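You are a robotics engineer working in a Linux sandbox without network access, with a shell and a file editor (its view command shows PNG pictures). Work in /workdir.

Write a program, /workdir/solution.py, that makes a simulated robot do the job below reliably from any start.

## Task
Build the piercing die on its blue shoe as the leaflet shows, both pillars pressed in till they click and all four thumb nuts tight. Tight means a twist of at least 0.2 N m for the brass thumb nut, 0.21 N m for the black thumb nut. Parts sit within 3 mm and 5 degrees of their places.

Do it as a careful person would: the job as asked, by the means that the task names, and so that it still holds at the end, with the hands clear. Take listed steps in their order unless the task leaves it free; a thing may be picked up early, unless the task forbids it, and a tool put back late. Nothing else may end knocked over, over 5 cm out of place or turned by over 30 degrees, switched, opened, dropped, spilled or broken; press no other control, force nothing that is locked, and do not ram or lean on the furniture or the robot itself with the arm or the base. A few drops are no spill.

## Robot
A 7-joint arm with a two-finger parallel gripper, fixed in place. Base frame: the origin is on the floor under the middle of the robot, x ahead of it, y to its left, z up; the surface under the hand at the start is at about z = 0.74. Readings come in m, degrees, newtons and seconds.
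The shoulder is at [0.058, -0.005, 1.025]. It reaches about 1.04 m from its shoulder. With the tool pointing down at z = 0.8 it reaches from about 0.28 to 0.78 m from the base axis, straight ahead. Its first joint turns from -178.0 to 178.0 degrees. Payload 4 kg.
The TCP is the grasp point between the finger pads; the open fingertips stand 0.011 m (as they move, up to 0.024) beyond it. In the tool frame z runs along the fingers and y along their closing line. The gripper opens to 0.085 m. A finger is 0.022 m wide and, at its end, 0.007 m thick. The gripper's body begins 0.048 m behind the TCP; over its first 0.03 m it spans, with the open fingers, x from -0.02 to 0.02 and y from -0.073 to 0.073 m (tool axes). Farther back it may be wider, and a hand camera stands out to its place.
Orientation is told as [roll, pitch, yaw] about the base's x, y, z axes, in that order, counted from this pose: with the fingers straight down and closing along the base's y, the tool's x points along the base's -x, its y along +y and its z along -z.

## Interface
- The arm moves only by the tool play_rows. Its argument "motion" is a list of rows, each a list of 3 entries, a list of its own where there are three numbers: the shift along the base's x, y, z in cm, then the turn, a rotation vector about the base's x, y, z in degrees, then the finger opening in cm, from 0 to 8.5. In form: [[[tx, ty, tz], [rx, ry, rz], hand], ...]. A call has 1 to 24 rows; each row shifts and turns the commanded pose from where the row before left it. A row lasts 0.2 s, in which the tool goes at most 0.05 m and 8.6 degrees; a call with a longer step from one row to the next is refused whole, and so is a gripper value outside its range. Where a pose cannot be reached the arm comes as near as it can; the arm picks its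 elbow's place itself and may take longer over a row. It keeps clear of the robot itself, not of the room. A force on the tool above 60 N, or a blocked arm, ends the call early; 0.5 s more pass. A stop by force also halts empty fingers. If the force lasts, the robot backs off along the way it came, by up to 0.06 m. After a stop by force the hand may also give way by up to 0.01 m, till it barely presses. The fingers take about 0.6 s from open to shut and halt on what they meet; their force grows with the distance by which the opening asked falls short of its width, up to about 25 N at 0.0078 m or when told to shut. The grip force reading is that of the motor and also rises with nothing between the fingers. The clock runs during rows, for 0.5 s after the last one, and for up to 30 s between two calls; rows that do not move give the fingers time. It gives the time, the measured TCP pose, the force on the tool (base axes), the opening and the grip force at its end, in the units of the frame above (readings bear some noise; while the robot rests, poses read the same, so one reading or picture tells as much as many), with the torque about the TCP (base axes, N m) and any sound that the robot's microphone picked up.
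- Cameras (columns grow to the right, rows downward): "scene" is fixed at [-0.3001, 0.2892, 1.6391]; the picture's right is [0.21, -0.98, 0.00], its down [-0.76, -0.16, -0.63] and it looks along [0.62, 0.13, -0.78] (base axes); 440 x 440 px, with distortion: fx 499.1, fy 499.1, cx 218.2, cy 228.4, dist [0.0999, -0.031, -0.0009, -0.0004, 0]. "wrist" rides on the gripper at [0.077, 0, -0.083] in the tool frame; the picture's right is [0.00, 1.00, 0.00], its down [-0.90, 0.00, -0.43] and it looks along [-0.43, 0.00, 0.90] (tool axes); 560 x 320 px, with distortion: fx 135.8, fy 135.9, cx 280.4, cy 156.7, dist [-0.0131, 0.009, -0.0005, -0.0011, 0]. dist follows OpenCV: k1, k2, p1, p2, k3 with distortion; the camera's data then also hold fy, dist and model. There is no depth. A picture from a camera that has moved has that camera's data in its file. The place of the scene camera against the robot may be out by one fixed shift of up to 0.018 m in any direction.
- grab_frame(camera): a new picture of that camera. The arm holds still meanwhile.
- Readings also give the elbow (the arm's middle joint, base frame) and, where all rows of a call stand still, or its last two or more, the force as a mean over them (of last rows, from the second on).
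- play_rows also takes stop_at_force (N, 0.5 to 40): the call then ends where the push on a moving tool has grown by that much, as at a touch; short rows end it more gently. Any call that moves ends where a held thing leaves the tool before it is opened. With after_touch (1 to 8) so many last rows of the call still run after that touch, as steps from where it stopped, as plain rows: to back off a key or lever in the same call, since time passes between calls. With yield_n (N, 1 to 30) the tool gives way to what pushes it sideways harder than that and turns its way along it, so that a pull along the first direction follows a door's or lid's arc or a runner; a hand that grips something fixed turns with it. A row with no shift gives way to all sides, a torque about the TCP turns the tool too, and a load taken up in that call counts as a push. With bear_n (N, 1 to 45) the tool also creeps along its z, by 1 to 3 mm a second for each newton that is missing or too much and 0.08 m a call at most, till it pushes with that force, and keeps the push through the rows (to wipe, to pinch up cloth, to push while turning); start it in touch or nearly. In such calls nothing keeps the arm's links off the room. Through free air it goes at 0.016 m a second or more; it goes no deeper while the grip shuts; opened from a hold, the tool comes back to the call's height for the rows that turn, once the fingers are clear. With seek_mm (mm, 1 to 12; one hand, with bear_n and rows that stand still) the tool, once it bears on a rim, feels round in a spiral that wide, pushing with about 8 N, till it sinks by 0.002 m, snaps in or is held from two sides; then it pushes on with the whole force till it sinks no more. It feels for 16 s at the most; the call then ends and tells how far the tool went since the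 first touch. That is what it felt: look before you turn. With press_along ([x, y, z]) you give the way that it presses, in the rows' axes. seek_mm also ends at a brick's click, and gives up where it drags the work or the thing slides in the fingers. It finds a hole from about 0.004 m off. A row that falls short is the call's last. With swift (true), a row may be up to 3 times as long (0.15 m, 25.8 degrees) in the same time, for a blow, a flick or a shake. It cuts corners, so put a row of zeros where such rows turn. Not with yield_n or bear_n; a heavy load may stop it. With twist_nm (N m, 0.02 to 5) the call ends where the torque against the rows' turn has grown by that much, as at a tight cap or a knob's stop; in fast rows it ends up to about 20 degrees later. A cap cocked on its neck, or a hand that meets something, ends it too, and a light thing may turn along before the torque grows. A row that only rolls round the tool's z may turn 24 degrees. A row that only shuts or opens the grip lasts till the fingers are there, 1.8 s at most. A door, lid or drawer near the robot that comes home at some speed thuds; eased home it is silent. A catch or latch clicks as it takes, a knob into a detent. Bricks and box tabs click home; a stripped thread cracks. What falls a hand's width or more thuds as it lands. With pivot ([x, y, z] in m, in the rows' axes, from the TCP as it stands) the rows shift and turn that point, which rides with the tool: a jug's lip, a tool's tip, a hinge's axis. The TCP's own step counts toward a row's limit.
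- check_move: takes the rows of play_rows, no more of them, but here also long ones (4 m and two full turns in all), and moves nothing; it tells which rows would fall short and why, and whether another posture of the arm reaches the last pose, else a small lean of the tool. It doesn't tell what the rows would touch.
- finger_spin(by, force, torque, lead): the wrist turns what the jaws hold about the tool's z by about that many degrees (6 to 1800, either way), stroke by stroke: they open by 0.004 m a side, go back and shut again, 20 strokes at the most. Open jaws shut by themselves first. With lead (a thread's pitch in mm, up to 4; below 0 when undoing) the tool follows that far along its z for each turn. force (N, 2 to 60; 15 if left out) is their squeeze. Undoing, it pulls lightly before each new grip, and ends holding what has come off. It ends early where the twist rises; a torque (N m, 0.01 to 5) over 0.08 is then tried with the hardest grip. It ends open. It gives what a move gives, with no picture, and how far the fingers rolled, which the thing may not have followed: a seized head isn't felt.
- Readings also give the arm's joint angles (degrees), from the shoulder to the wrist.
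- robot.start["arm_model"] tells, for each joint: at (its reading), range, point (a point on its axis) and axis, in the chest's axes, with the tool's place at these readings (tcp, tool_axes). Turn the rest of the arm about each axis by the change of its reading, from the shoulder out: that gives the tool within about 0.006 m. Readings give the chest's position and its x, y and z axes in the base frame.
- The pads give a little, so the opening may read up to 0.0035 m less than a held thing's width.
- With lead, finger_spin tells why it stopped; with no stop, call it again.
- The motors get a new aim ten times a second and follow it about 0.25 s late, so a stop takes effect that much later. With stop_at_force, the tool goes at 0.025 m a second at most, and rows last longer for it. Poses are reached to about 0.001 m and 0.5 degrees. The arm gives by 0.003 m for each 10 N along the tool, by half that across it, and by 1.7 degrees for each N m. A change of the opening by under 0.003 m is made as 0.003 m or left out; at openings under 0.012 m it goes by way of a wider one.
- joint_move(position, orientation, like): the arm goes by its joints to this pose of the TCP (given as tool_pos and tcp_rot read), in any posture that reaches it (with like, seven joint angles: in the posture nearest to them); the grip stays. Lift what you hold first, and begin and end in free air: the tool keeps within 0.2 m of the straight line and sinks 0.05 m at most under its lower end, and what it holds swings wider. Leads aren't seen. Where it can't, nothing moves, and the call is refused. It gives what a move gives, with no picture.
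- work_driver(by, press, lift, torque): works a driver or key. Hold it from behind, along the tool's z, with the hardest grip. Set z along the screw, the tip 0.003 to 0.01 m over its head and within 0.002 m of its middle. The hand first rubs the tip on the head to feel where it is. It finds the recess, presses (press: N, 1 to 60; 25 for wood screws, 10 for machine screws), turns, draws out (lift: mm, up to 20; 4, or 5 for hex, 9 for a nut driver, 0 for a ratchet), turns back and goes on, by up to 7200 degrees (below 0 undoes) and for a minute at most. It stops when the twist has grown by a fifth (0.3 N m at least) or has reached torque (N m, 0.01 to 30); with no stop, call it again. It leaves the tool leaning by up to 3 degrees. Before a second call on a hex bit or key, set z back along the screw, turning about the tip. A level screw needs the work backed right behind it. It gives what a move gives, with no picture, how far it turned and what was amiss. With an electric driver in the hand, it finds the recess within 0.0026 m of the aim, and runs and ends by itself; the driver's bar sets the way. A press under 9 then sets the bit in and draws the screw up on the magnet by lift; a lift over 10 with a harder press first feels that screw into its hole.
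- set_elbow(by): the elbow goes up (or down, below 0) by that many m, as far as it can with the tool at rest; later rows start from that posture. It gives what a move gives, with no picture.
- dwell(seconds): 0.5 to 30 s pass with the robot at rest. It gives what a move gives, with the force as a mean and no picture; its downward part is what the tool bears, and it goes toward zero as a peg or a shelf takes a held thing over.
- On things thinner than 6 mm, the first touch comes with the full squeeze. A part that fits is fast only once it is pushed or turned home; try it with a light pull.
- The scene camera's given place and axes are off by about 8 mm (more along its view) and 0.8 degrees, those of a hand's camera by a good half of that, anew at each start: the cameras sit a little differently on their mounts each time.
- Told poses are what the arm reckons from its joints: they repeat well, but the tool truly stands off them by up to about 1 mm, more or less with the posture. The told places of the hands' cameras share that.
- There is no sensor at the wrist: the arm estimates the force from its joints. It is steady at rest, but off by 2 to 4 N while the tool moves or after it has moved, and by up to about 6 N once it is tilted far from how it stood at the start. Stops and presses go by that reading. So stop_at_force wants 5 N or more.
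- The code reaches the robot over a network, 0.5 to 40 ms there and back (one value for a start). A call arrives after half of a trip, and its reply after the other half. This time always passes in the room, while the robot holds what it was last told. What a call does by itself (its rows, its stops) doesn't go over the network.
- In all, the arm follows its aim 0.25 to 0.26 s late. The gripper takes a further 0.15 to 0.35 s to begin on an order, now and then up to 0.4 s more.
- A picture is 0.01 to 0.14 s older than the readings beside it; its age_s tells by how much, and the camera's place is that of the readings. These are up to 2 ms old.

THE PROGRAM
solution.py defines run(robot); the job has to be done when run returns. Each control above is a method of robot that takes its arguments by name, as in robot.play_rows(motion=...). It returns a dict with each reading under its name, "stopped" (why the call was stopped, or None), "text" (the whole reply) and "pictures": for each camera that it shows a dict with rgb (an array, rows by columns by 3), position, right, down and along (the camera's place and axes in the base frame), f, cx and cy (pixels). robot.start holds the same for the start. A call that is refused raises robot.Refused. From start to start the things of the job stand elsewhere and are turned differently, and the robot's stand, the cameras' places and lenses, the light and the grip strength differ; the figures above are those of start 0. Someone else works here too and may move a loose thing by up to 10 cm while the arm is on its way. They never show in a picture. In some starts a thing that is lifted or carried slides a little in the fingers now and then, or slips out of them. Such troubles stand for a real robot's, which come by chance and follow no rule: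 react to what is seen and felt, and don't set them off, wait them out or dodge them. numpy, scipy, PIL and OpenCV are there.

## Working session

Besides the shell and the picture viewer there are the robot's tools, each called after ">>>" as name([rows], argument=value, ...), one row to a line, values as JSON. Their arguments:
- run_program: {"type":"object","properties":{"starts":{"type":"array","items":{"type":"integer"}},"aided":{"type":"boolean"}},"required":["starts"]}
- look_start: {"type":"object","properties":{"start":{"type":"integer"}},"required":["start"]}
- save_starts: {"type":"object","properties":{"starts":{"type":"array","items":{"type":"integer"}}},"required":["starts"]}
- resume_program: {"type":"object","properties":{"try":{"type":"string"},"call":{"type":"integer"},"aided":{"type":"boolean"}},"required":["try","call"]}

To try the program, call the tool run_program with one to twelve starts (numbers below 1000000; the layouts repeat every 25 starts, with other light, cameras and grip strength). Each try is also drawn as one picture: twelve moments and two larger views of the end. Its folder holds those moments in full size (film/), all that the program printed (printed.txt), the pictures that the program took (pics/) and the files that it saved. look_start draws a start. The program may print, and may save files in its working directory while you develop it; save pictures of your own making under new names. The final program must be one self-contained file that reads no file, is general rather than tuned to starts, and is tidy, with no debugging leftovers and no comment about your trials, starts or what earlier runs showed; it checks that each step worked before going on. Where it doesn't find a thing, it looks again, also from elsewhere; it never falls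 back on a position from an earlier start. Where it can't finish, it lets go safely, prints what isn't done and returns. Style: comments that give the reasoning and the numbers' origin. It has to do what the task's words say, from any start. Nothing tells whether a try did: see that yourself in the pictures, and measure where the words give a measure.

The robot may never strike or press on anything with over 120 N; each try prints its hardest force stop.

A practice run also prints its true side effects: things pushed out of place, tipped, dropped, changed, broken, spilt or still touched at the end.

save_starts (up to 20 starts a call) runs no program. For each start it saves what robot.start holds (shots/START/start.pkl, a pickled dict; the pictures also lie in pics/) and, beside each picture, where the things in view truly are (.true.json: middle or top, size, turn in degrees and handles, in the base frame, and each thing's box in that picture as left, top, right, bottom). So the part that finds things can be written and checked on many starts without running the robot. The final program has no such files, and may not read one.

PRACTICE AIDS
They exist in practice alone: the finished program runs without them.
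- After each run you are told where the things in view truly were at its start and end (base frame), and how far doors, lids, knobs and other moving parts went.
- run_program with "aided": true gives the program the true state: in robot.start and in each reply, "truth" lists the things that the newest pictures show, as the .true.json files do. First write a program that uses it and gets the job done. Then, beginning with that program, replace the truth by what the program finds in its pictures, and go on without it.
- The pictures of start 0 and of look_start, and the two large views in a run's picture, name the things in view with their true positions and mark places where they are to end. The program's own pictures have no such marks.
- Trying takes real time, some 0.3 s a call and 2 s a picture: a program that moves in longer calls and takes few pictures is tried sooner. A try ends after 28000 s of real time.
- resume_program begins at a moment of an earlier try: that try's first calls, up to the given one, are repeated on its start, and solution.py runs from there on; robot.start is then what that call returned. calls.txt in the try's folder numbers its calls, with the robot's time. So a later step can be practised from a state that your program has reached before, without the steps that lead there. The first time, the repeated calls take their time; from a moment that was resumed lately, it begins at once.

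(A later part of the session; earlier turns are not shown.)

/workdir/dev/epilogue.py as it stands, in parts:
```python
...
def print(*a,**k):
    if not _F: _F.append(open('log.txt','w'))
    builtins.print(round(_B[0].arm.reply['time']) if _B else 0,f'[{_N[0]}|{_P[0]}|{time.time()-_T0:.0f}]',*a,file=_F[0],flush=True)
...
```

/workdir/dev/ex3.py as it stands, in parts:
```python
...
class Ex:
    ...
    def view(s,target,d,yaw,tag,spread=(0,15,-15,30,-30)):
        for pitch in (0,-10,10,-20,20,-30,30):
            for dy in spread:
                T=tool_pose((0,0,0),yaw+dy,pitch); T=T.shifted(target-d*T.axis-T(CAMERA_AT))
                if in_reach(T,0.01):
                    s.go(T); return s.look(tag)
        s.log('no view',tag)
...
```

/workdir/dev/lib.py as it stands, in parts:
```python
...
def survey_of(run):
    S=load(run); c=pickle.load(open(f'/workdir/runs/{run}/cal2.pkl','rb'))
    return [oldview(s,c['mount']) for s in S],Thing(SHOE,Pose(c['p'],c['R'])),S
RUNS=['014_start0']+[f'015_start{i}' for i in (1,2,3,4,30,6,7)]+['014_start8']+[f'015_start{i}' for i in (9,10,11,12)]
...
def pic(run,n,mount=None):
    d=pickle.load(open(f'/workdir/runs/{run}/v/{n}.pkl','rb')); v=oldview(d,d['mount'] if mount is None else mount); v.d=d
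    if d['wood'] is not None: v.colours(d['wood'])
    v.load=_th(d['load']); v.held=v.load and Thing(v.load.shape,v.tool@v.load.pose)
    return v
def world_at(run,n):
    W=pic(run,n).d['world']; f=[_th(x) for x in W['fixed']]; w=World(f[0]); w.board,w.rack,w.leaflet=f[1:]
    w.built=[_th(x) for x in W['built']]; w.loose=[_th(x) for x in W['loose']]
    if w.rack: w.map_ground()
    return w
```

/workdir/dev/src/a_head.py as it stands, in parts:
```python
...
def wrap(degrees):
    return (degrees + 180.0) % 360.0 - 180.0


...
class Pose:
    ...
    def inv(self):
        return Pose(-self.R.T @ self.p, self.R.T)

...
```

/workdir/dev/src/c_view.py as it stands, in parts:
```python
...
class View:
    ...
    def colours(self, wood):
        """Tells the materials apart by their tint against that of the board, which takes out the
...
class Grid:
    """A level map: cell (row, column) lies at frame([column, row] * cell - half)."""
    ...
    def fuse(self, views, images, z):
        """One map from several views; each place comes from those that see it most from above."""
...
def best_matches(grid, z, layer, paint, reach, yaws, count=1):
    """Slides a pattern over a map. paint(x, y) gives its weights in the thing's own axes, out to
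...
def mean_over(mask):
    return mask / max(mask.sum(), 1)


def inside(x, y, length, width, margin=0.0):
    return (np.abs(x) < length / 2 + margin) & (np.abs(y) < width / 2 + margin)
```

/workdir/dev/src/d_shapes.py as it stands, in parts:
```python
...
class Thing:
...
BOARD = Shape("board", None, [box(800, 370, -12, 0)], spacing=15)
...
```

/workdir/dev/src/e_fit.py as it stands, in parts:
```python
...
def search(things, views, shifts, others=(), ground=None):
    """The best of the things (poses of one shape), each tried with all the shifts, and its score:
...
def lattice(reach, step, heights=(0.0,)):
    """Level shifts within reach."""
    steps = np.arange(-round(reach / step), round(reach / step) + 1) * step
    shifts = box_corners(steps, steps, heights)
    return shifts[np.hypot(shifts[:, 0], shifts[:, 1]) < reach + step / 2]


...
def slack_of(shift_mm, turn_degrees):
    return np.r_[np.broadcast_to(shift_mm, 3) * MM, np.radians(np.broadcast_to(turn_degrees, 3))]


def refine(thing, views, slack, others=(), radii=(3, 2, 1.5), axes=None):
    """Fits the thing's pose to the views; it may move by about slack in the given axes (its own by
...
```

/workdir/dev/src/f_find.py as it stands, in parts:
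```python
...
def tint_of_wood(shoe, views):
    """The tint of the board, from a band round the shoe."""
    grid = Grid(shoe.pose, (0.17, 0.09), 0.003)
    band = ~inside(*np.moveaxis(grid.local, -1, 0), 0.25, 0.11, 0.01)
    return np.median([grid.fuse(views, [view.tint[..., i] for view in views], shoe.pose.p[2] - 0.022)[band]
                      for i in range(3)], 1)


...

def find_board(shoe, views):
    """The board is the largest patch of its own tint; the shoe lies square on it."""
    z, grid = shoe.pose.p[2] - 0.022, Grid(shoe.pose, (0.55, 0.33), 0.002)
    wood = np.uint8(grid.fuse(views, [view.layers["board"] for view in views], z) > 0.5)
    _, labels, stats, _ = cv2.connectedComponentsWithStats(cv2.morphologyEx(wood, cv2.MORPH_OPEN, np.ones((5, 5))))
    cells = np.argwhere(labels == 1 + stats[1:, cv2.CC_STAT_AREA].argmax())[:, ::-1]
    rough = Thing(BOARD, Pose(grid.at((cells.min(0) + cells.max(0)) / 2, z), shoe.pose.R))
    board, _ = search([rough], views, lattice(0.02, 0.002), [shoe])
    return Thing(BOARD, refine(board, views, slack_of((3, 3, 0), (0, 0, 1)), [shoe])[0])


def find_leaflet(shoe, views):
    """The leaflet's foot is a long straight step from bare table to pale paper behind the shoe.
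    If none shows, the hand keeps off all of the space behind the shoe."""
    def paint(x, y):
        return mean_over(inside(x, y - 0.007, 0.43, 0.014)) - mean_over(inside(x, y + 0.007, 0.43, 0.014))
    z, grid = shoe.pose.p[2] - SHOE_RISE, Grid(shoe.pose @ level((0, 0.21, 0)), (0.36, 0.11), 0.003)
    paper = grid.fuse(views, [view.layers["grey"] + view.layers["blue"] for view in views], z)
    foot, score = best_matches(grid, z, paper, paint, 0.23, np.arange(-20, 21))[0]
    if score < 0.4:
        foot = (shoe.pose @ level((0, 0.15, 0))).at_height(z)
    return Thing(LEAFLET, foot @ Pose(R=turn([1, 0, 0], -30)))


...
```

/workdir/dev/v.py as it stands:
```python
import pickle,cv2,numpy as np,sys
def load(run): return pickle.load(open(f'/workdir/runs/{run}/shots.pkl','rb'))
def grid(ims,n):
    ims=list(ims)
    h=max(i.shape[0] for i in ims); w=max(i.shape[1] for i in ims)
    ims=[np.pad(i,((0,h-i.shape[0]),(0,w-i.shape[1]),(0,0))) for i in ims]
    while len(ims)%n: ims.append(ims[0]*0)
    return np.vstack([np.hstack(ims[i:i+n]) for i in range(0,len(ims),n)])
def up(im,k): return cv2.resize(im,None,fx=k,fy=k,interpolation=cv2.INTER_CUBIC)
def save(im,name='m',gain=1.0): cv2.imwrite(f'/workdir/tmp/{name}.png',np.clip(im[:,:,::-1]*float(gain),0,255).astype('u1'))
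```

```bash
cd /workdir/dev; cat src/j_job.py; cat build.py epilogue.py lib.py; ls runs 2>/dev/null; ls /workdir /workdir/runs | head -80
```

```text
# ---------------------------------------------------------------------------------------------
# Building
# ---------------------------------------------------------------------------------------------

HOSTS = {BUTTON: BLOCK, PUNCH: HOLDER, SHANK: HOLDER, BLACK_NUT: HOLDER}  # the others sit on the shoe
THREAD_PITCH = 1.25 * MM  # M8
TRIES = 7


class Builder(Scout):
    def __init__(self, robot):
        super().__init__(robot)
        self.origin = None  # where the fingers took the load
        self.shunned = []  # grasps that have failed on the present part

    def build(self):
        self.learn_the_workplace()
        for part, places, height, entry in STEPS:
            for place in places:
                self.install(Seat(part, place, height, entry))

    def install(self, seat):
        """Gets one part into its seat. After any mishap it looks at the whole board anew."""
        world, part, reason = self.world, seat.part, "it could not be taken in a way that fits"
        self.shunned, stale = [], False
        for _ in range(TRIES):
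            try:
                if stale or not any(thing.shape is part for thing in world.loose):
                    stale = False
                    self.look_for(part)
                if self.fetch_and_fit(seat):
                    world.built.append(Thing(part, world.shoe.pose @ seat.local))
                    world.map_ground()
                    return
            except Lost:
                raise
            except (Trouble, self.robot.Refused) as trouble:
                if DEBUG: print('TROUBLE', trouble)
                reason, stale = trouble, True
                self.let_go()
        raise Trouble(f"{part.name}: {reason}")

    def fetch_and_fit(self, seat):
        """Fits the handiest of the loose parts and returns True, or else moves one to where it
        can be taken better and returns False."""
        world = self.world
        things = [thing for thing in world.loose if thing.shape is seat.part]
        plans = [(plan, thing) for thing in things
                 for plan in [plan_carry(thing, world, at_seat(seat, world), seat.entry + 0.015, self.shunned)] if plan]
        if not plans:
            self.move_aside(things)
            return False
        (pick, put), thing = min(plans, key=lambda entry: sum(stop.cost for stop in entry[0]))
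        if DEBUG: print('plan', seat.part.name, round(pick.cost, 1), round(put.cost, 1), 'lean', round(angle_between(pick.tool.axis, -UP)), round(angle_between(put.tool.axis, -UP)), 'wrist', round(wrist_angle(pick.tool)), round(wrist_angle(put.tool)))
        self.take(thing, pick)
        self.lift()
        self.go(put.tool.raised(seat.entry + 0.012 - self.early(seat, put)))
        if seat.part in TIGHT:
            self.screw_on(seat, put)
        else:
            self.insert(seat, put)
        return True

    def early(self, seat, put):
        """How far over its seat the plan lets go of the part."""
        return (put.tool @ put.hold.inv()).p[2] - self.world.shoe.pose(seat.local.p)[2]

    def move_aside(self, things):
        world = self.world
        for thing in things:
            plan = plan_carry(thing, world, set_aside(thing, world), 0.04, self.shunned)
            slide = plan is None and not thing.shape.round
            plan = plan_drag(thing, world) if slide else plan
            if plan:
                break
        else:
            raise Trouble("the fingers have no room to take it")
        pick, put = plan
        if DEBUG: print('aside', thing.shape.name, round(pick.cost, 1), round(put.cost, 1), 'lean', round(angle_between(pick.tool.axis, -UP)), round(angle_between(put.tool.axis, -UP)), 'wrist', round(wrist_angle(pick.tool)), round(wrist_angle(put.tool)), 'tilt', round((put.tool @ put.hold.inv()).tilt))
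        self.take(thing, pick)
        if slide:
            self.arm.move(self.arm.aim.shifted(put.tool.p - pick.tool.p), 4 * MM)
        else:
            self.lift()
            self.go(put.tool.raised(0.03))
            self.arm.lower(put.tool.p[2] + 6 * MM, 8, 5 * MM)
            self.arm.lower(put.tool.p[2] - 0.5 * MM)
        moved = Thing(thing.shape, self.arm.pose @ self.load.pose)
        self.release(put.opening)
        self.study(moved)

    def take(self, thing, pick):
        """Looks at the thing once more from just over it, as it may have been moved, and grips it."""
        arm, world, part = self.arm, self.world, thing.shape
        top = thing.pose(part.corners)[:, 2].max()
        rise = max(top + 0.02, world.board.pose.p[2] + 0.05) - lowest(pick.tool, pick.opening)
        self.go(pick.tool.raised(max(min(rise, 0.07), 0.04)), pick.opening)
        pose = seen_again(thing, world, self.look())
        world.loose.remove(thing)
        if pose is None:
            raise Trouble("it is no longer where it was")
        tool = pose @ thing.pose.inv() @ pick.tool
        if DEBUG: print('take', ((pose.p - thing.pose.p) * 1000).round(1), 'joints', np.round(arm.joints))
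        arm.move(tool.at_height(arm.aim.p[2]))
        self.shunned.append(tool)
        if arm.lower(tool.p[2] + 0.012, 8, 5 * MM) or arm.lower(tool.p[2], 8, 3 * MM):
            raise Trouble("the fingers met something on the way down")
        arm.grip(0.0)
        if DEBUG: print('grip', arm.width, ((arm.pose.p - tool.p) * 1000).round(1))
        # The pads give, so the opening reads up to 3.5 mm less than the part's width.
        if not -4 * MM < arm.width - part.width < 2 * MM:
            raise Trouble("the fingers did not close on it squarely")
        # Shutting centres and squares the part; along the pads it stays where it lay.
        off = arm.pose.inv() @ tool
        pitch = np.degrees(Rotation.from_matrix(off.R).as_rotvec()[1])
        self.load = Thing(part, Pose(off.p * [1, 0, 1], turn([0, 1, 0], pitch)) @ pick.hold.inv())
        self.origin = Stop(0.0, arm.aim, pick.opening)
        tipped = thing.pose.tilt > 1
        self.gauge(self.look(), slack_of((1, 0.3, 0.7 if tipped else 0.2), (0, 2 if tipped else 0.3, 0)))

    def gauge(self, view, slack):
        """Corrects the load's place in the fingers from a view."""
        tool, load = self.arm.pose, self.load
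        pads = tool @ Pose(UP * (fingertip(load.shape.width) - load.shape.depth / 2))
        held = Thing(load.shape, tool @ load.pose)
        if slack[2] > MM:
            slides = box_corners(np.arange(-3, 4) * MM, [0], np.arange(-3, 13) * MM) @ tool.R.T
            slid, score = search([held], [view], slides)
            before = search([held], [view], slides[np.linalg.norm(slides, axis=1) < 1.5 * MM])[1]
            if DEBUG: print('slide', round(score, 2), round(before, 2), ((slid.pose.p - held.pose.p) @ tool.R * 1000).round(1))
            if score > before + 0.06:
                held = slid
        pose, share = refine(held, [view], slack, self.world.near(pads.p), (2, 1.5), pads)
        if DEBUG: print('gauge', ((pose(load.shape.middle) - tool(load.middle)) @ tool.R * 1000).round(1), round(pose.angle_to(tool @ load.pose), 1), round(share, 2))
        load.pose = tool.inv() @ pose

    def lift(self):
        """Straight up, which also draws a part out of its hole."""
        self.arm.move(self.arm.aim.raised(0.04), 0.01)

    def holding(self):
        return self.load is not None and self.arm.opening == 0 and self.arm.width > self.load.shape.width - 5 * MM

    def release(self, opening, rise=0.04):
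        self.arm.grip(opening)
        self.load = None
        self.arm.play(line(self.arm.aim, self.arm.aim.raised(0.012), 6 * MM))
        self.arm.move(drawn_in(self.arm.aim.raised(rise - 0.012)))

    def let_go(self):
        """After a mishap: puts a held part back where it came from and takes the hand up."""
        arm = self.arm
        arm.grip(arm.opening)
        if self.holding():
            arm.play(line(arm.aim, drawn_in(arm.aim.raised(0.04)), 0.01))
            arm.play(self.world.route(arm.aim, self.origin.tool.raised(0.04), arm.width, self.load))
            if arm.lower(self.origin.tool.p[2]) and not self.load.shape.stands:
                arm.seek(3, 8)
            arm.grip(self.origin.opening)
        elif self.origin is not None:
            arm.grip(max(arm.width + 4 * MM, arm.opening))
        self.load = self.origin = None
        arm.play(line(arm.aim, drawn_in(arm.aim.at_height(max(arm.aim.p[2] + 0.06, TABLE_TOP + 0.24))), 0.02))
        if self.world is not None:
            centre = self.world.shoe.pose.p
            arm.jump(tool_pose(0.8 * centre * [1, 1, 0] + UP * (TABLE_TOP + 0.31), heading(centre) + 180))

    def aim_at(self, seat):
        """The tool pose that puts the load on its seat. One view shows both, so the errors of the
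        camera and of the arm's posture cancel."""
        world, part, view = self.world, seat.part, self.look()
        if not self.holding():
            raise Trouble("it slipped out of the fingers")
        self.gauge(view, slack_of((0.5, 0.3, 1.2), (0, 0.7, 0)))
        held = Thing(part, self.arm.pose @ self.load.pose)
        host = next((thing for thing in world.built if thing.shape is HOSTS.get(part)), world.shoe)
        seen, share = refine(host, [view], slack_of((1.5, 1.5, 1), (0, 0, 0.5)), world.built + [world.shoe, held])
        target = seen @ host.pose.inv() @ world.shoe.pose @ seat.local
        if DEBUG: print('aim', ((target.p - world.shoe.pose(seat.local.p)) @ world.shoe.pose.R * 1000).round(1), round(wrap(seen.yaw - host.pose.yaw), 2), round(share, 2), 'held tilt', round(held.pose.tilt, 1))
        if part.round:
            target.R = swing(held.pose.axis, UP) @ held.pose.R
        elif abs(wrap(target.yaw - held.pose.yaw)) > 90:
            target = target @ level((0, 0, 0), 180)
        return target @ self.load.pose.inv()

    def insert(self, seat, put):
        """Lowers the load into its seat. Where it lands on a rim, it feels round for the hole."""
        arm, part, early = self.arm, seat.part, self.early(seat, put)
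        for _ in range(3):
            tool = self.aim_at(seat)
            # A part that is let go early stops there; the others go down till they bear.
            end = tool.p[2] + (early if early > MM else -3 * MM)
            near = tool.p[2] + early + (4 * MM if part is not BUTTON else 2 * MM)
            arm.clicked = False
            arm.move(tool.at_height(max(arm.aim.p[2], tool.p[2] + seat.entry + 6 * MM)))
            arm.move(tool.raised(seat.entry + 6 * MM), 0.01)
            met = arm.lower(tool.p[2] + seat.entry - 5 * MM)
            met = met or arm.lower(max(end, near + 4 * MM), 7, 4 * MM) or arm.lower(end)
            if DEBUG: print('down', round((arm.pose.p[2] - tool.p[2]) * 1000, 1), ((arm.pose.p - tool.p) * 1000).round(1)[:2], np.round(arm.reply['wrist_force']), arm.stopped)
            for reach in (2, 4):
                if arm.pose.p[2] > near and self.holding():
                    arm.seek(reach, 11)
                    if DEBUG: print('seek', round((arm.pose.p[2] - tool.p[2]) * 1000, 1), ((arm.pose.p - tool.p) * 1000).round(1)[:2], arm.stopped)
                    if near < arm.pose.p[2] < tool.p[2] + seat.entry - 4 * MM:
                        arm.lower(end, 10)
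            if not self.holding():
                raise Trouble("it slipped out of the fingers")
            if arm.pose.p[2] <= near:
                break
            arm.move(arm.aim.at_height(tool.p[2] + seat.entry + 0.012), 0.01)
        else:
            raise Trouble("it does not go in")
        if part is PILLAR and not arm.clicked:
            # It clicks at 12 to 20 N, on top of the push that stopped the way down.
            arm.lower(arm.pose.p[2] - 0.01, 22, MM)
            if DEBUG: print('press', round((arm.pose.p[2] - tool.p[2]) * 1000, 1), arm.clicked, np.round(arm.reply['wrist_force']))
        self.release(put.opening)
        self.check_seated(seat)

    def check_seated(self, seat):
        """Makes sure that the part is home: by its look or, failing that, by pressing on it."""
        world, part, view = self.world, seat.part, self.look()
        thing, around = Thing(part, world.shoe.pose @ seat.local), world.built + [world.shoe]
        shifts = box_corners(*[np.arange(-1, 2) * 0.7 * MM] * 2, np.arange(-1, min(seat.entry, 0.03) / MM + 2) * MM)
        found, score = search([Thing(part, thing.pose.raised(MM))], [view], shifts - UP * MM, around)
        high = found.pose.p[2] - thing.pose.p[2]
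        if DEBUG: print('seated', round(score, 2), ((found.pose.p - thing.pose.p) * 1000).round(1))
        if score > 0.3 and high < 1.5 * MM and (part is not PILLAR or self.arm.clicked):
            return
        # The middle of the block and of the holder is bare too, and a spring's wall is as wide as
        # the fingertips' corners reach; but there the pillar stands in the way.
        if part is SPRING:
            if high > 4 * MM:
                world.loose.append(found)
                raise Trouble("it hangs on the pillar")
            return
        top = thing.pose(UP * (part.high[2] if part is SHANK else part.top))
        high = self.touch(top + UP * max(high, 0), range(0, 360, 15), 35 if part is PILLAR else 12) - top[2]
        if DEBUG: print('touched', round(high * 1000, 1), self.arm.clicked)
        if high > 2 * MM:
            world.loose.append(Thing(part, thing.pose.raised(high)))
        if abs(high) > 2 * MM:
            raise Trouble("it is not home")

    def screw_on(self, seat, put):
        """Starts the nut on its stud, runs it down in strokes and tightens it."""
        arm, part = self.arm, seat.part
        for _ in range(3):
            tool = self.aim_at(seat)
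            axis = tool(self.load.pose.p)
            arm.move(tool.raised(seat.entry + 5 * MM), 0.01)
            arm.lower(tool.p[2] + 2 * MM, 5, MM)
            start = arm.pose.p[2] - tool.p[2]
            if DEBUG: print('nut down', round(start * 1000, 1), ((arm.pose.p - tool.p) * 1000).round(1)[:2], np.round(arm.reply['wrist_force']), self.load.pose.p.round(4))
            # The first stroke goes slowly, about the nut's own axis, and follows the thread.
            angles = np.arange(8, arm.joints[6] + 155, 8)
            arm.play([(level(axis - UP * THREAD_PITCH * angle / 360, -angle) @ Pose(-axis) @ arm.aim)
                      for angle in angles], trust=0.0, twist_nm=0.15)
            turned, bound = angles[-1], arm.stopped
            if DEBUG: print('first stroke', round((arm.pose.p[2] - tool.p[2]) * 1000, 1), arm.stopped, np.round(arm.reply['wrist_force']), arm.joints[6])
            # A light pull tells whether the thread has caught.
            bearing_z = arm.aim.p[2]
            caught = arm.lower(bearing_z + 7 * MM, 8, MM)
            if DEBUG: print('pull', round((arm.pose.p[2] - tool.p[2]) * 1000, 1), arm.stopped, np.round(arm.reply['wrist_force']))
            if not self.holding():
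                raise Trouble("it slipped out of the fingers")
            if caught and not bound:
                break
            arm.move(arm.aim.at_height(bearing_z))
            arm.roll(arm.joints[6] - 130, 8)
            arm.move(arm.aim.at_height(tool.p[2] + seat.entry + 0.012), 0.01)
        else:
            raise Trouble("its thread does not catch")
        arm.move(arm.aim.at_height(bearing_z))
        self.load = self.origin = None
        # From here on the tool is on the stud's axis, with the fingertips at the foot of the rim.
        centre = level(axis + UP * (part.foot + fingertip(part.width)))
        left = start - THREAD_PITCH * turned / 360
        for _ in range(16):
            self.regrip(centre.raised(max(left, 0)), part)
            stroke = arm.joints[6] + 155
            # In fast rows the stop comes up to 20 degrees late, so the last turns go slower.
            if not arm.roll(stroke, 23.5 if left > 2.2 * MM else 12, twist_nm=0.18):
                break
            left -= THREAD_PITCH * stroke / 360
        else:
            raise Trouble("it turns without getting tight")
        if DEBUG: print('run down', round(left * 1000, 1), arm.stopped, arm.joints[6])
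        self.tighten(centre, part)
        self.release(part.width + 8 * MM)
        self.check_seated(seat)

    def regrip(self, centre, part):
        """Opens the fingers, winds the wrist back and takes the nut again."""
        arm = self.arm
        arm.grip(part.width + 6 * MM)
        arm.roll(arm.joints[6] - 155, 23.5)
        arm.play([Pose(centre.p, swing(arm.aim.axis, -UP) @ arm.aim.R)] * 2)
        arm.grip(0.0)

    def tighten(self, centre, part):
        """Turns on until the twist is well over what the task asks. The reading has an offset, so
        the twist is what it drops by when the fingers open."""
        arm = self.arm
        for _ in range(8):
            held = arm.twist()
            arm.grip(part.width + 6 * MM)
            twist = held - arm.twist()
            if DEBUG: print('twist', held, round(twist, 3), arm.joints[6])
            if twist > TIGHT[part] + 0.06:
                return
            if arm.joints[6] < -100:
                self.regrip(centre, part)
            arm.grip(0.0)
            arm.roll(45, 2, twist_nm=TIGHT[part] + 0.1)
        raise Trouble("it does not get tight")


def run(robot):
    builder = Builder(robot)
    try:
        builder.build()
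        print("The die is built.")
    except (Trouble, robot.Refused) as trouble:
        built = builder.world.built if builder.world else []
        parts = [part.name for part, places, _, _ in STEPS for _ in places][len(built):]
        print(f"Stopped: {trouble}. Not fitted: {', '.join(parts)}.")
    builder.let_go()
"""python3 build.py [dev [N]] : writes /workdir/solution.py; dev keeps the DEBUG lines and logs; N = stop after N parts"""
import glob,sys,re
src='\n\n'.join(open(f).read().rstrip('\n')+'\n' for f in sorted(glob.glob('/workdir/dev/src/[a-r]_*.py')))
if len(sys.argv)>1:
    src+='\n\nSTOP_AFTER=%s\n'%(sys.argv[2] if len(sys.argv)>2 else 99)+open('/workdir/dev/epilogue.py').read()
else:
    src=''.join(l for l in src.splitlines(True) if 'if DEBUG' not in l)
    assert 'DEBUG' not in src
open('/workdir/solution.py','w').write(src)
compile(src,'solution.py','exec'); print(len(src.splitlines()),'lines')
import builtins,pickle,time,traceback,os
DEBUG=True
_T0=time.time(); _B=[]; _F=[]
def print(*a,**k):
    if not _F: _F.append(open('log.txt','w'))
    builtins.print(round(_B[0].arm.reply['time']) if _B else 0,f'[{_N[0]}|{_P[0]}|{time.time()-_T0:.0f}]',*a,file=_F[0],flush=True)
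_N=[0];_P=[0]
class Counting:
    def __init__(s,r): s.r=r; s.start=r.start; s.Refused=r.Refused
    def __getattr__(s,k):
        f=getattr(s.r,k)
        def g(**kw):
            _N[0]+=1; out=f(**kw)
            if out.get('heard') or (out.get('stopped') and not any(x in kw for x in('stop_at_force','twist_nm','seek_mm'))): print('   <',k,out.get('heard'),out.get('stopped'))
            return out
        return g
def _dump(t): return t and (t.shape.name,t.pose.p,t.pose.R)
def _look(self):
    picture=self.robot.grab_frame(camera='wrist')['pictures']['wrist']; w=self.world
    d=dict(picture); d['read']={k:v for k,v in self.arm.reply.items() if k not in('pictures','truth')}; d['mount']=self.mount; d['wood']=self.wood; d['load']=_dump(self.load)
    d['world']=w and dict(fixed=[_dump(t) for t in(w.shoe,w.board,w.rack,w.leaflet)],built=[_dump(t) for t in w.built],loose=[_dump(t) for t in w.loose])
    os.makedirs('v',exist_ok=True); pickle.dump(d,open(f'v/{_P[0]}.pkl','wb')); _P[0]+=1
    view=View(picture,self.arm.pose,self.arm.width,self.mount)
    return view if self.wood is None else view.colours(self.wood)
Scout.look=_look
class _Done(Exception): pass
_install=Builder.install
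def _inst(self,seat):
    if len(self.world.built)>=STOP_AFTER: raise _Done
    print('==',seat.part.name,(seat.local.p*1000).round()[0]); _install(self,seat)
Builder.install=_inst
_init=Builder.__init__
def _i(self,robot): _init(self,robot); _B.append(self)
Builder.__init__=_i
_run=run
def run(robot):
    try: _run(Counting(robot))
    except _Done: print('stop')
    except Exception: print(traceback.format_exc()); builtins.print(traceback.format_exc()[-600:])
    builtins.print(len(_B[0].world.built) if _B[0].world else None,'built')
import glob,pickle,time,json,sys,os
sys.path.insert(0,'/workdir/dev')
for _f in sorted(glob.glob('/workdir/dev/src/[a-r]_*.py')): exec(compile(open(_f).read(),_f,'exec'))
from v import grid,up,save,load
def oldview(s,mount=np.zeros(9)):
    r=s['read']; T=Pose(r['tool_pos'],Rotation.from_euler('xyz',r['tcp_rot'],degrees=True).as_matrix()@TOOL_DOWN)
    return View(s,T,r['width'],mount)
def draw(view,things,k=3,others=(),crop=None,mask=True,gain=1.3):
    im=np.clip(up(view.rgb,k)*gain,0,255).astype('u1').copy()
    if mask:
        for c in cv2.findContours(cv2.resize(view.free,None,fx=k,fy=k,interpolation=cv2.INTER_NEAREST),cv2.RETR_LIST,cv2.CHAIN_APPROX_SIMPLE)[0]: cv2.polylines(im,[c],True,(255,0,255),1)
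    for t in things:
        P,T,vis=t.shape.outline(t.pose.inv()(view.camera.p)[None]); W=t.pose(P[0,vis[0]])
        for o in others:
            if o is not t: W=W[~o.hides(view.camera.p,W+unit(view.camera.p-W)*MM)]
        for u in view.project(W):
            if abs(u).max()<2000: cv2.circle(im,tuple(np.round(((u+.5)*k-.5)*16).astype(int)),14,(0,255,0),-1,cv2.LINE_AA,4)
    if crop is not None:
        c=np.round((view.project(crop[0])+.5)*k).astype(int); h=crop[1]*k
        im=np.pad(im,((h,h),(h,h),(0,0))); c=np.clip(c,0,[im.shape[1]-2*h,im.shape[0]-2*h]); im=im[c[1]:c[1]+2*h,c[0]:c[0]+2*h]
    return im
def truth(s):
    out=[]
    for k in (s%25,s%25+25):
        for c in('scene','wrist'):
            f=f'/workdir/shots/{k}/pics/000_{c}.true.json'
            if os.path.exists(f):
                for t in json.load(open(f))['things']:
                    if not any(t['name']==o['name'] and np.linalg.norm(np.subtract(t['centre'],o['centre']))<0.006 for o in out): out.append(t)
    return out
def true_shoe(s):
    pin=[t for t in truth(s) if t['name']=='stop pin'][0]
    return (level(pin['centre'],pin['yaw'])@Pose([0.2,-0.08,0])).at_height(0.774)

def survey_of(run):
    S=load(run); c=pickle.load(open(f'/workdir/runs/{run}/cal2.pkl','rb'))
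    return [oldview(s,c['mount']) for s in S],Thing(SHOE,Pose(c['p'],c['R'])),S
RUNS=['014_start0']+[f'015_start{i}' for i in (1,2,3,4,30,6,7)]+['014_start8']+[f'015_start{i}' for i in (9,10,11,12)]
def start_of(r): return int(r.split('start')[1])
DEBUG=False
SH={s.name:s for s in [SHOE,BOARD,RACK,LEAFLET]+[x[0] for x in STEPS]}
def _th(d): return d and Thing(SH[d[0]],Pose(d[1],d[2]))
def pic(run,n,mount=None):
    d=pickle.load(open(f'/workdir/runs/{run}/v/{n}.pkl','rb')); v=oldview(d,d['mount'] if mount is None else mount); v.d=d
    if d['wood'] is not None: v.colours(d['wood'])
    v.load=_th(d['load']); v.held=v.load and Thing(v.load.shape,v.tool@v.load.pose)
    return v
def world_at(run,n):
    W=pic(run,n).d['world']; f=[_th(x) for x in W['fixed']]; w=World(f[0]); w.board,w.rack,w.leaflet=f[1:]
    w.built=[_th(x) for x in W['built']]; w.loose=[_th(x) for x in W['loose']]
    if w.rack: w.map_ground()
    return w
/workdir:
dev
pics
runs
shots
solution.py
start0
tmp

/workdir/runs:
002_start1
004_start10
005_start10
006_start10
007_start10
008_start10
009_start10
010_start10
011_start10
012_start10
013_start10
014_start0
014_start2
014_start8
015_start1
015_start10
015_start11
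015_start12
015_start13
015_start2
015_start3
015_start30
015_start4
015_start6
015_start7
015_start9
016_start13
016_start3
016_start5
016_start6
```

```bash
cd /workdir/dev; python3 - <<'E'
import re
p='src/f_find.py'; s=open(p).read()
a=s.index('def find_board'); b=s.index('def find_leaflet')
s=s[:a]+'''def find_board(shoe, views):
    """The board's rim is a step from its own tint to that of the table. The shoe lies square on it."""
    def paint(x, y):
        inner, board, outer = (inside(x, y, *BOARD.size[:2], margin) for margin in (-0.02, 0, 0.015))
        return mean_over(board & ~inner) - mean_over(outer & ~board)
    z, grid = shoe.pose.p[2] - 0.022, Grid(shoe.pose, (0.55, 0.33), 0.003)
    wood = grid.fuse(views, [view.layers["board"] * (1 - view.layers["red"]) for view in views], z)
    rough, _ = best_matches(grid, z, wood, paint, 0.42, [0])[0]
    board, _ = search([Thing(BOARD, rough)], views, lattice(0.012, 0.002), [shoe])
    return Thing(BOARD, refine(board, views, slack_of((3, 3, 0), (0, 0, 1)), [shoe])[0])


'''+s[b:]
open(p,'w').write(s)
E
cat > t12.py <<'E'
from lib import *
for r in ['016_start13','016_start3','016_start5','016_start6']:
    w=world_at(r,14); m=pic(r,14).d['mount']; wood=pic(r,14).d['wood']
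    vs=[pic(r,i,m).colours(wood) for i in range(5,13)]
    b=find_board(w.shoe,vs); print(r,(w.shoe.pose.inv()(b.pose.p)*1000).round(1),round(wrap(b.pose.yaw-w.shoe.pose.yaw),2))
for r in RUNS:
    V,shoe,S=survey_of(r)
    vs=V[-8:] if len(V)<16 else V[5:13]
    wood=tint_of_wood(shoe,V)
    for v in V: v.colours(wood)
    b=find_board(shoe,V); print(r,len(V),(shoe.pose.inv()(b.pose.p)*1000).round(1),round(wrap(b.pose.yaw-shoe.pose.yaw),2))
E
python3 t12.py
```

```text
016_start13 [  0.2 -50.  -22. ] -0.0
016_start3 [  0.3 -50.1 -22. ] -0.02
016_start5 [  0.3 -50.  -22. ] 0.01
016_start6 [ -0.2 -49.8 -22. ] -0.08
014_start0 13 [  0.  -50.2 -22. ] 0.02
015_start1 13 [  0.1 -49.9 -22. ] -0.04
015_start2 13 [ -0.2 -50.1 -22. ] -0.04
015_start3 13 [  0.2 -49.9 -22. ] -0.01
015_start4 13 [ -0.3 -50.2 -22. ] -0.01
015_start30 13 [  0.4 -49.9 -22. ] -0.04
015_start6 13 [ -0.1 -49.7 -22. ] -0.06
015_start7 13 [ -0.4 -50.2 -22. ] 0.0
014_start8 13 [  0.4 -50.2 -22. ] 0.02
015_start9 13 [  0.4 -50.1 -22. ] 0.0
015_start10 13 [ -0.3 -50.  -22. ] -0.02
015_start11 13 [  0.4 -50.1 -22. ] -0.0
015_start12 13 [  0.4 -50.1 -22. ] 0.02
```

```bash
cd /workdir/dev; python3 build.py dev
```

```text
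1929 lines
```

>>> run_program(starts=[1,4,10,6])

```text
start 1: the program ran to its end; ended at 1338 s after 664 calls; force stops 0; side effects: none; picture: runs/017_start1/film.png
truly, at the start (base frame, m): die spring middle [0.426, 0.242, 0.779], turned -126.0 degrees; die spring middle [0.67, 0.293, 0.779], turned -33.0 degrees; die block middle [0.134, 0.525, 0.76], turned -77.0 degrees; stripper plate middle [0.045, 0.461, 0.758], turned -64.0 degrees; punch holder middle [0.274, 0.274, 0.775], turned 121.0 degrees; shank plate middle [0.441, 0.1, 0.779], turned 121.0 degrees; stop pin middle [0.301, 0.612, 0.785], turned -45.0 degrees; die button middle [0.54, 0.409, 0.76], turned -73.0 degrees; piercing punch middle [0.152, 0.661, 0.785], turned -45.0 degrees; die button middle [0.712, 0.209, 0.76], turned -10.0 degrees; piercing punch middle [0.194, 0.619, 0.785], turned -45.0 degrees; die button middle [0.571, 0.186, 0.76], turned 168.0 degrees; piercing punch middle [0.237, 0.576, 0.785], turned -45.0 degrees; guide pillar middle [0.205, 0.707, 0.825], turned -45.0 degrees; guide pillar middle [0.255, 0.658, 0.825], turned -45.0 degrees; brass thumb nut middle [0.529, 0.048, 0.759], turned 93.0 degrees
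truly, at the end (base frame, m): die spring middle [0.426, 0.242, 0.779], turned -126.0 degrees; die spring middle [0.67, 0.293, 0.779], turned -33.0 degrees; die block middle [0.381, 0.41, 0.782], turned -42.0 degrees; stripper plate middle [0.382, 0.41, 0.796], turned -42.0 degrees; punch holder middle [0.274, 0.274, 0.775], turned 121.0 degrees; shank plate middle [0.441, 0.1, 0.779], turned 122.0 degrees; stop pin middle [0.404, 0.433, 0.777], turned -86.0 degrees; piercing punch middle [0.152, 0.661, 0.785], turned -45.0 degrees; piercing punch middle [0.194, 0.619, 0.785], turned -45.0 degrees; piercing punch middle [0.237, 0.576, 0.785], turned -45.0 degrees; guide pillar middle [0.205, 0.707, 0.825], turned -45.0 degrees; guide pillar middle [0.254, 0.658, 0.825], turned -45.0 degrees; brass thumb nut middle [0.528, 0.047, 0.759], turned 91.0 degrees; brass thumb nut middle [0.345, 0.443, 0.813], turned -142.0 degrees; black thumb nut middle [0.592, 0.388, 0.759], turned 143.0 degrees; black thumb nut middle [0.638, 0.23, 0.759], turned -165.0 degrees
6 built

start 4: the program ran to its end; ended at 1402 s after 691 calls; force stops 0; side effects: none; picture: runs/017_start4/film.png
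truly, at the start (base frame, m): die spring middle [0.628, -0.123, 0.779], turned 90.0 degrees; die spring middle [0.627, -0.247, 0.779], turned 17.0 degrees; die block middle [0.369, 0.084, 0.76], turned 84.0 degrees; stripper plate middle [0.33, 0.221, 0.758], turned -160.0 degrees; punch holder middle [0.385, -0.2, 0.775], turned 75.0 degrees; shank plate middle [0.35, -0.405, 0.779], turned -90.0 degrees; stop pin middle [0.595, 0.07, 0.785], turned -90.0 degrees; die button middle [0.512, -0.282, 0.76], turned -13.0 degrees; piercing punch middle [0.525, 0.21, 0.785], turned -90.0 degrees; die button middle [0.545, -0.401, 0.76], turned -45.0 degrees; piercing punch middle [0.525, 0.15, 0.785], turned -90.0 degrees; die button middle [0.458, -0.366, 0.76], turned -127.0 degrees; piercing punch middle [0.525, 0.09, 0.785], turned -90.0 degrees; guide pillar middle [0.595, 0.205, 0.825], turned -90.0 degrees; guide pillar middle [0.595, 0.135, 0.825], turned -90.0 degrees; brass thumb nut middle [0.281, -0.421, 0.759], turned -69.0 degrees
truly, at the end (base frame, m): die spring middle [0.628, -0.123, 0.779], turned 90.0 degrees; die spring middle [0.627, -0.247, 0.779], turned 17.0 degrees; die block middle [0.515, -0.13, 0.782], turned -90.0 degrees; stripper plate middle [0.515, -0.13, 0.796], turned 90.0 degrees; punch holder middle [0.385, -0.2, 0.775], turned 75.0 degrees; shank plate middle [0.403, -0.464, 0.779], turned -89.0 degrees; stop pin middle [0.547, -0.13, 0.777], turned -150.0 degrees; piercing punch middle [0.525, 0.21, 0.785], turned -90.0 degrees; piercing punch middle [0.525, 0.15, 0.785], turned -90.0 degrees; piercing punch middle [0.525, 0.09, 0.785], turned -90.0 degrees; guide pillar middle [0.595, 0.205, 0.825], turned -90.0 degrees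; guide pillar middle [0.595, 0.135, 0.825], turned -90.0 degrees; brass thumb nut middle [0.485, -0.175, 0.786], turned 93.0 degrees; brass thumb nut middle [0.515, -0.08, 0.81], turned -54.0 degrees; black thumb nut middle [0.644, -0.349, 0.759], turned 83.0 degrees; black thumb nut middle [0.57, -0.484, 0.759], turned -77.0 degrees
6 built

start 10: the program ran to its end; ended at 1195 s after 602 calls; force stops 0; side effects: none; picture: runs/017_start10/film.png
truly, at the start (base frame, m): die spring middle [0.369, -0.242, 0.779], turned 110.0 degrees; die spring middle [0.537, -0.179, 0.779], turned 116.0 degrees; die block middle [0.423, 0.288, 0.76], turned 96.0 degrees; stripper plate middle [0.342, 0.448, 0.758], turned -7.0 degrees; punch holder middle [0.355, 0.07, 0.775], turned -90.0 degrees; shank plate middle [0.329, -0.14, 0.779], turned 85.0 degrees; stop pin middle [0.595, 0.27, 0.785], turned -90.0 degrees; die button middle [0.468, -0.105, 0.76], turned 103.0 degrees; piercing punch middle [0.525, 0.41, 0.785], turned -90.0 degrees; die button middle [0.624, 0.135, 0.76], turned 28.0 degrees; piercing punch middle [0.525, 0.35, 0.785], turned -90.0 degrees; die button middle [0.496, -0.302, 0.76], turned -45.0 degrees; piercing punch middle [0.525, 0.29, 0.785], turned -90.0 degrees; guide pillar middle [0.595, 0.405, 0.825], turned -90.0 degrees; guide pillar middle [0.595, 0.335, 0.825], turned -90.0 degrees; brass thumb nut middle [0.589, -0.104, 0.759], turned -153.0 degrees
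truly, at the end (base frame, m): die spring middle [0.369, -0.242, 0.779], turned 110.0 degrees; die spring middle [0.537, -0.179, 0.779], turned 116.0 degrees; die block middle [0.514, 0.069, 0.782], turned 91.0 degrees; stripper plate middle [0.514, 0.07, 0.796], turned 91.0 degrees; punch holder middle [0.355, 0.07, 0.775], turned -90.0 degrees; shank plate middle [0.329, -0.14, 0.779], turned 85.0 degrees; stop pin middle [0.546, 0.07, 0.777], turned -119.0 degrees; piercing punch middle [0.525, 0.41, 0.785], turned -90.0 degrees; piercing punch middle [0.525, 0.35, 0.785], turned -90.0 degrees; piercing punch middle [0.525, 0.29, 0.785], turned -90.0 degrees; guide pillar middle [0.595, 0.405, 0.825], turned -90.0 degrees; guide pillar middle [0.595, 0.335, 0.825], turned -90.0 degrees; brass thumb nut middle [0.513, 0.12, 0.817], turned 25.0 degrees; brass thumb nut middle [0.423, -0.062, 0.759], turned -35.0 degrees; black thumb nut middle [0.271, -0.14, 0.752], turned -90.0 degrees; black thumb nut middle [0.526, -0.113, 0.759], turned 127.0 degrees
6 built

start 6: the program ran to its end; ended at 593 s after 290 calls; force stops 0; side effects: none; picture: runs/017_start6/film.png
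truly, at the start (base frame, m): die spring middle [0.464, -0.49, 0.779], turned -124.0 degrees; die spring middle [0.689, -0.408, 0.755], turned 89.0 degrees; die block middle [0.463, 0.085, 0.76], turned 80.0 degrees; stripper plate middle [0.521, 0.268, 0.758], turned -165.0 degrees; punch holder middle [0.355, -0.083, 0.775], turned -76.0 degrees; shank plate middle [0.291, -0.403, 0.779], turned -85.0 degrees; stop pin middle [0.595, 0.07, 0.785], turned -90.0 degrees; die button middle [0.518, -0.381, 0.76], turned -143.0 degrees; piercing punch middle [0.525, 0.21, 0.785], turned -90.0 degrees; die button middle [0.613, -0.193, 0.76], turned -41.0 degrees; piercing punch middle [0.525, 0.15, 0.785], turned -90.0 degrees; die button middle [0.365, -0.447, 0.76], turned 37.0 degrees; piercing punch middle [0.525, 0.09, 0.785], turned -90.0 degrees; guide pillar middle [0.595, 0.205, 0.825], turned -90.0 degrees; guide pillar middle [0.595, 0.135, 0.825], turned -90.0 degrees; brass thumb nut middle [0.301, -0.236, 0.759], turned 9.0 degrees
truly, at the end (base frame, m): die spring middle [0.464, -0.49, 0.779], turned -124.0 degrees; die spring middle [0.689, -0.408, 0.755], turned 89.0 degrees; die block middle [0.515, -0.13, 0.782], turned -90.0 degrees; stripper plate middle [0.515, -0.13, 0.805], turned 90.0 degrees; punch holder middle [0.355, -0.083, 0.775], turned -76.0 degrees; shank plate middle [0.291, -0.403, 0.779], turned -85.0 degrees; stop pin middle [0.546, -0.13, 0.777], turned -150.0 degrees; piercing punch middle [0.525, 0.21, 0.785], turned -90.0 degrees; piercing punch middle [0.525, 0.15, 0.785], turned -90.0 degrees; piercing punch middle [0.525, 0.09, 0.785], turned -90.0 degrees; guide pillar middle [0.595, 0.205, 0.825], turned -90.0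 degrees; guide pillar middle [0.595, 0.135, 0.825], turned -90.0 degrees; brass thumb nut middle [0.301, -0.236, 0.759], turned 9.0 degrees; brass thumb nut middle [0.361, -0.287, 0.759], turned -54.0 degrees; black thumb nut middle [0.395, -0.342, 0.759], turned -115.0 degrees; black thumb nut middle [0.607, -0.288, 0.759], turned 49.0 degrees
5 built
```

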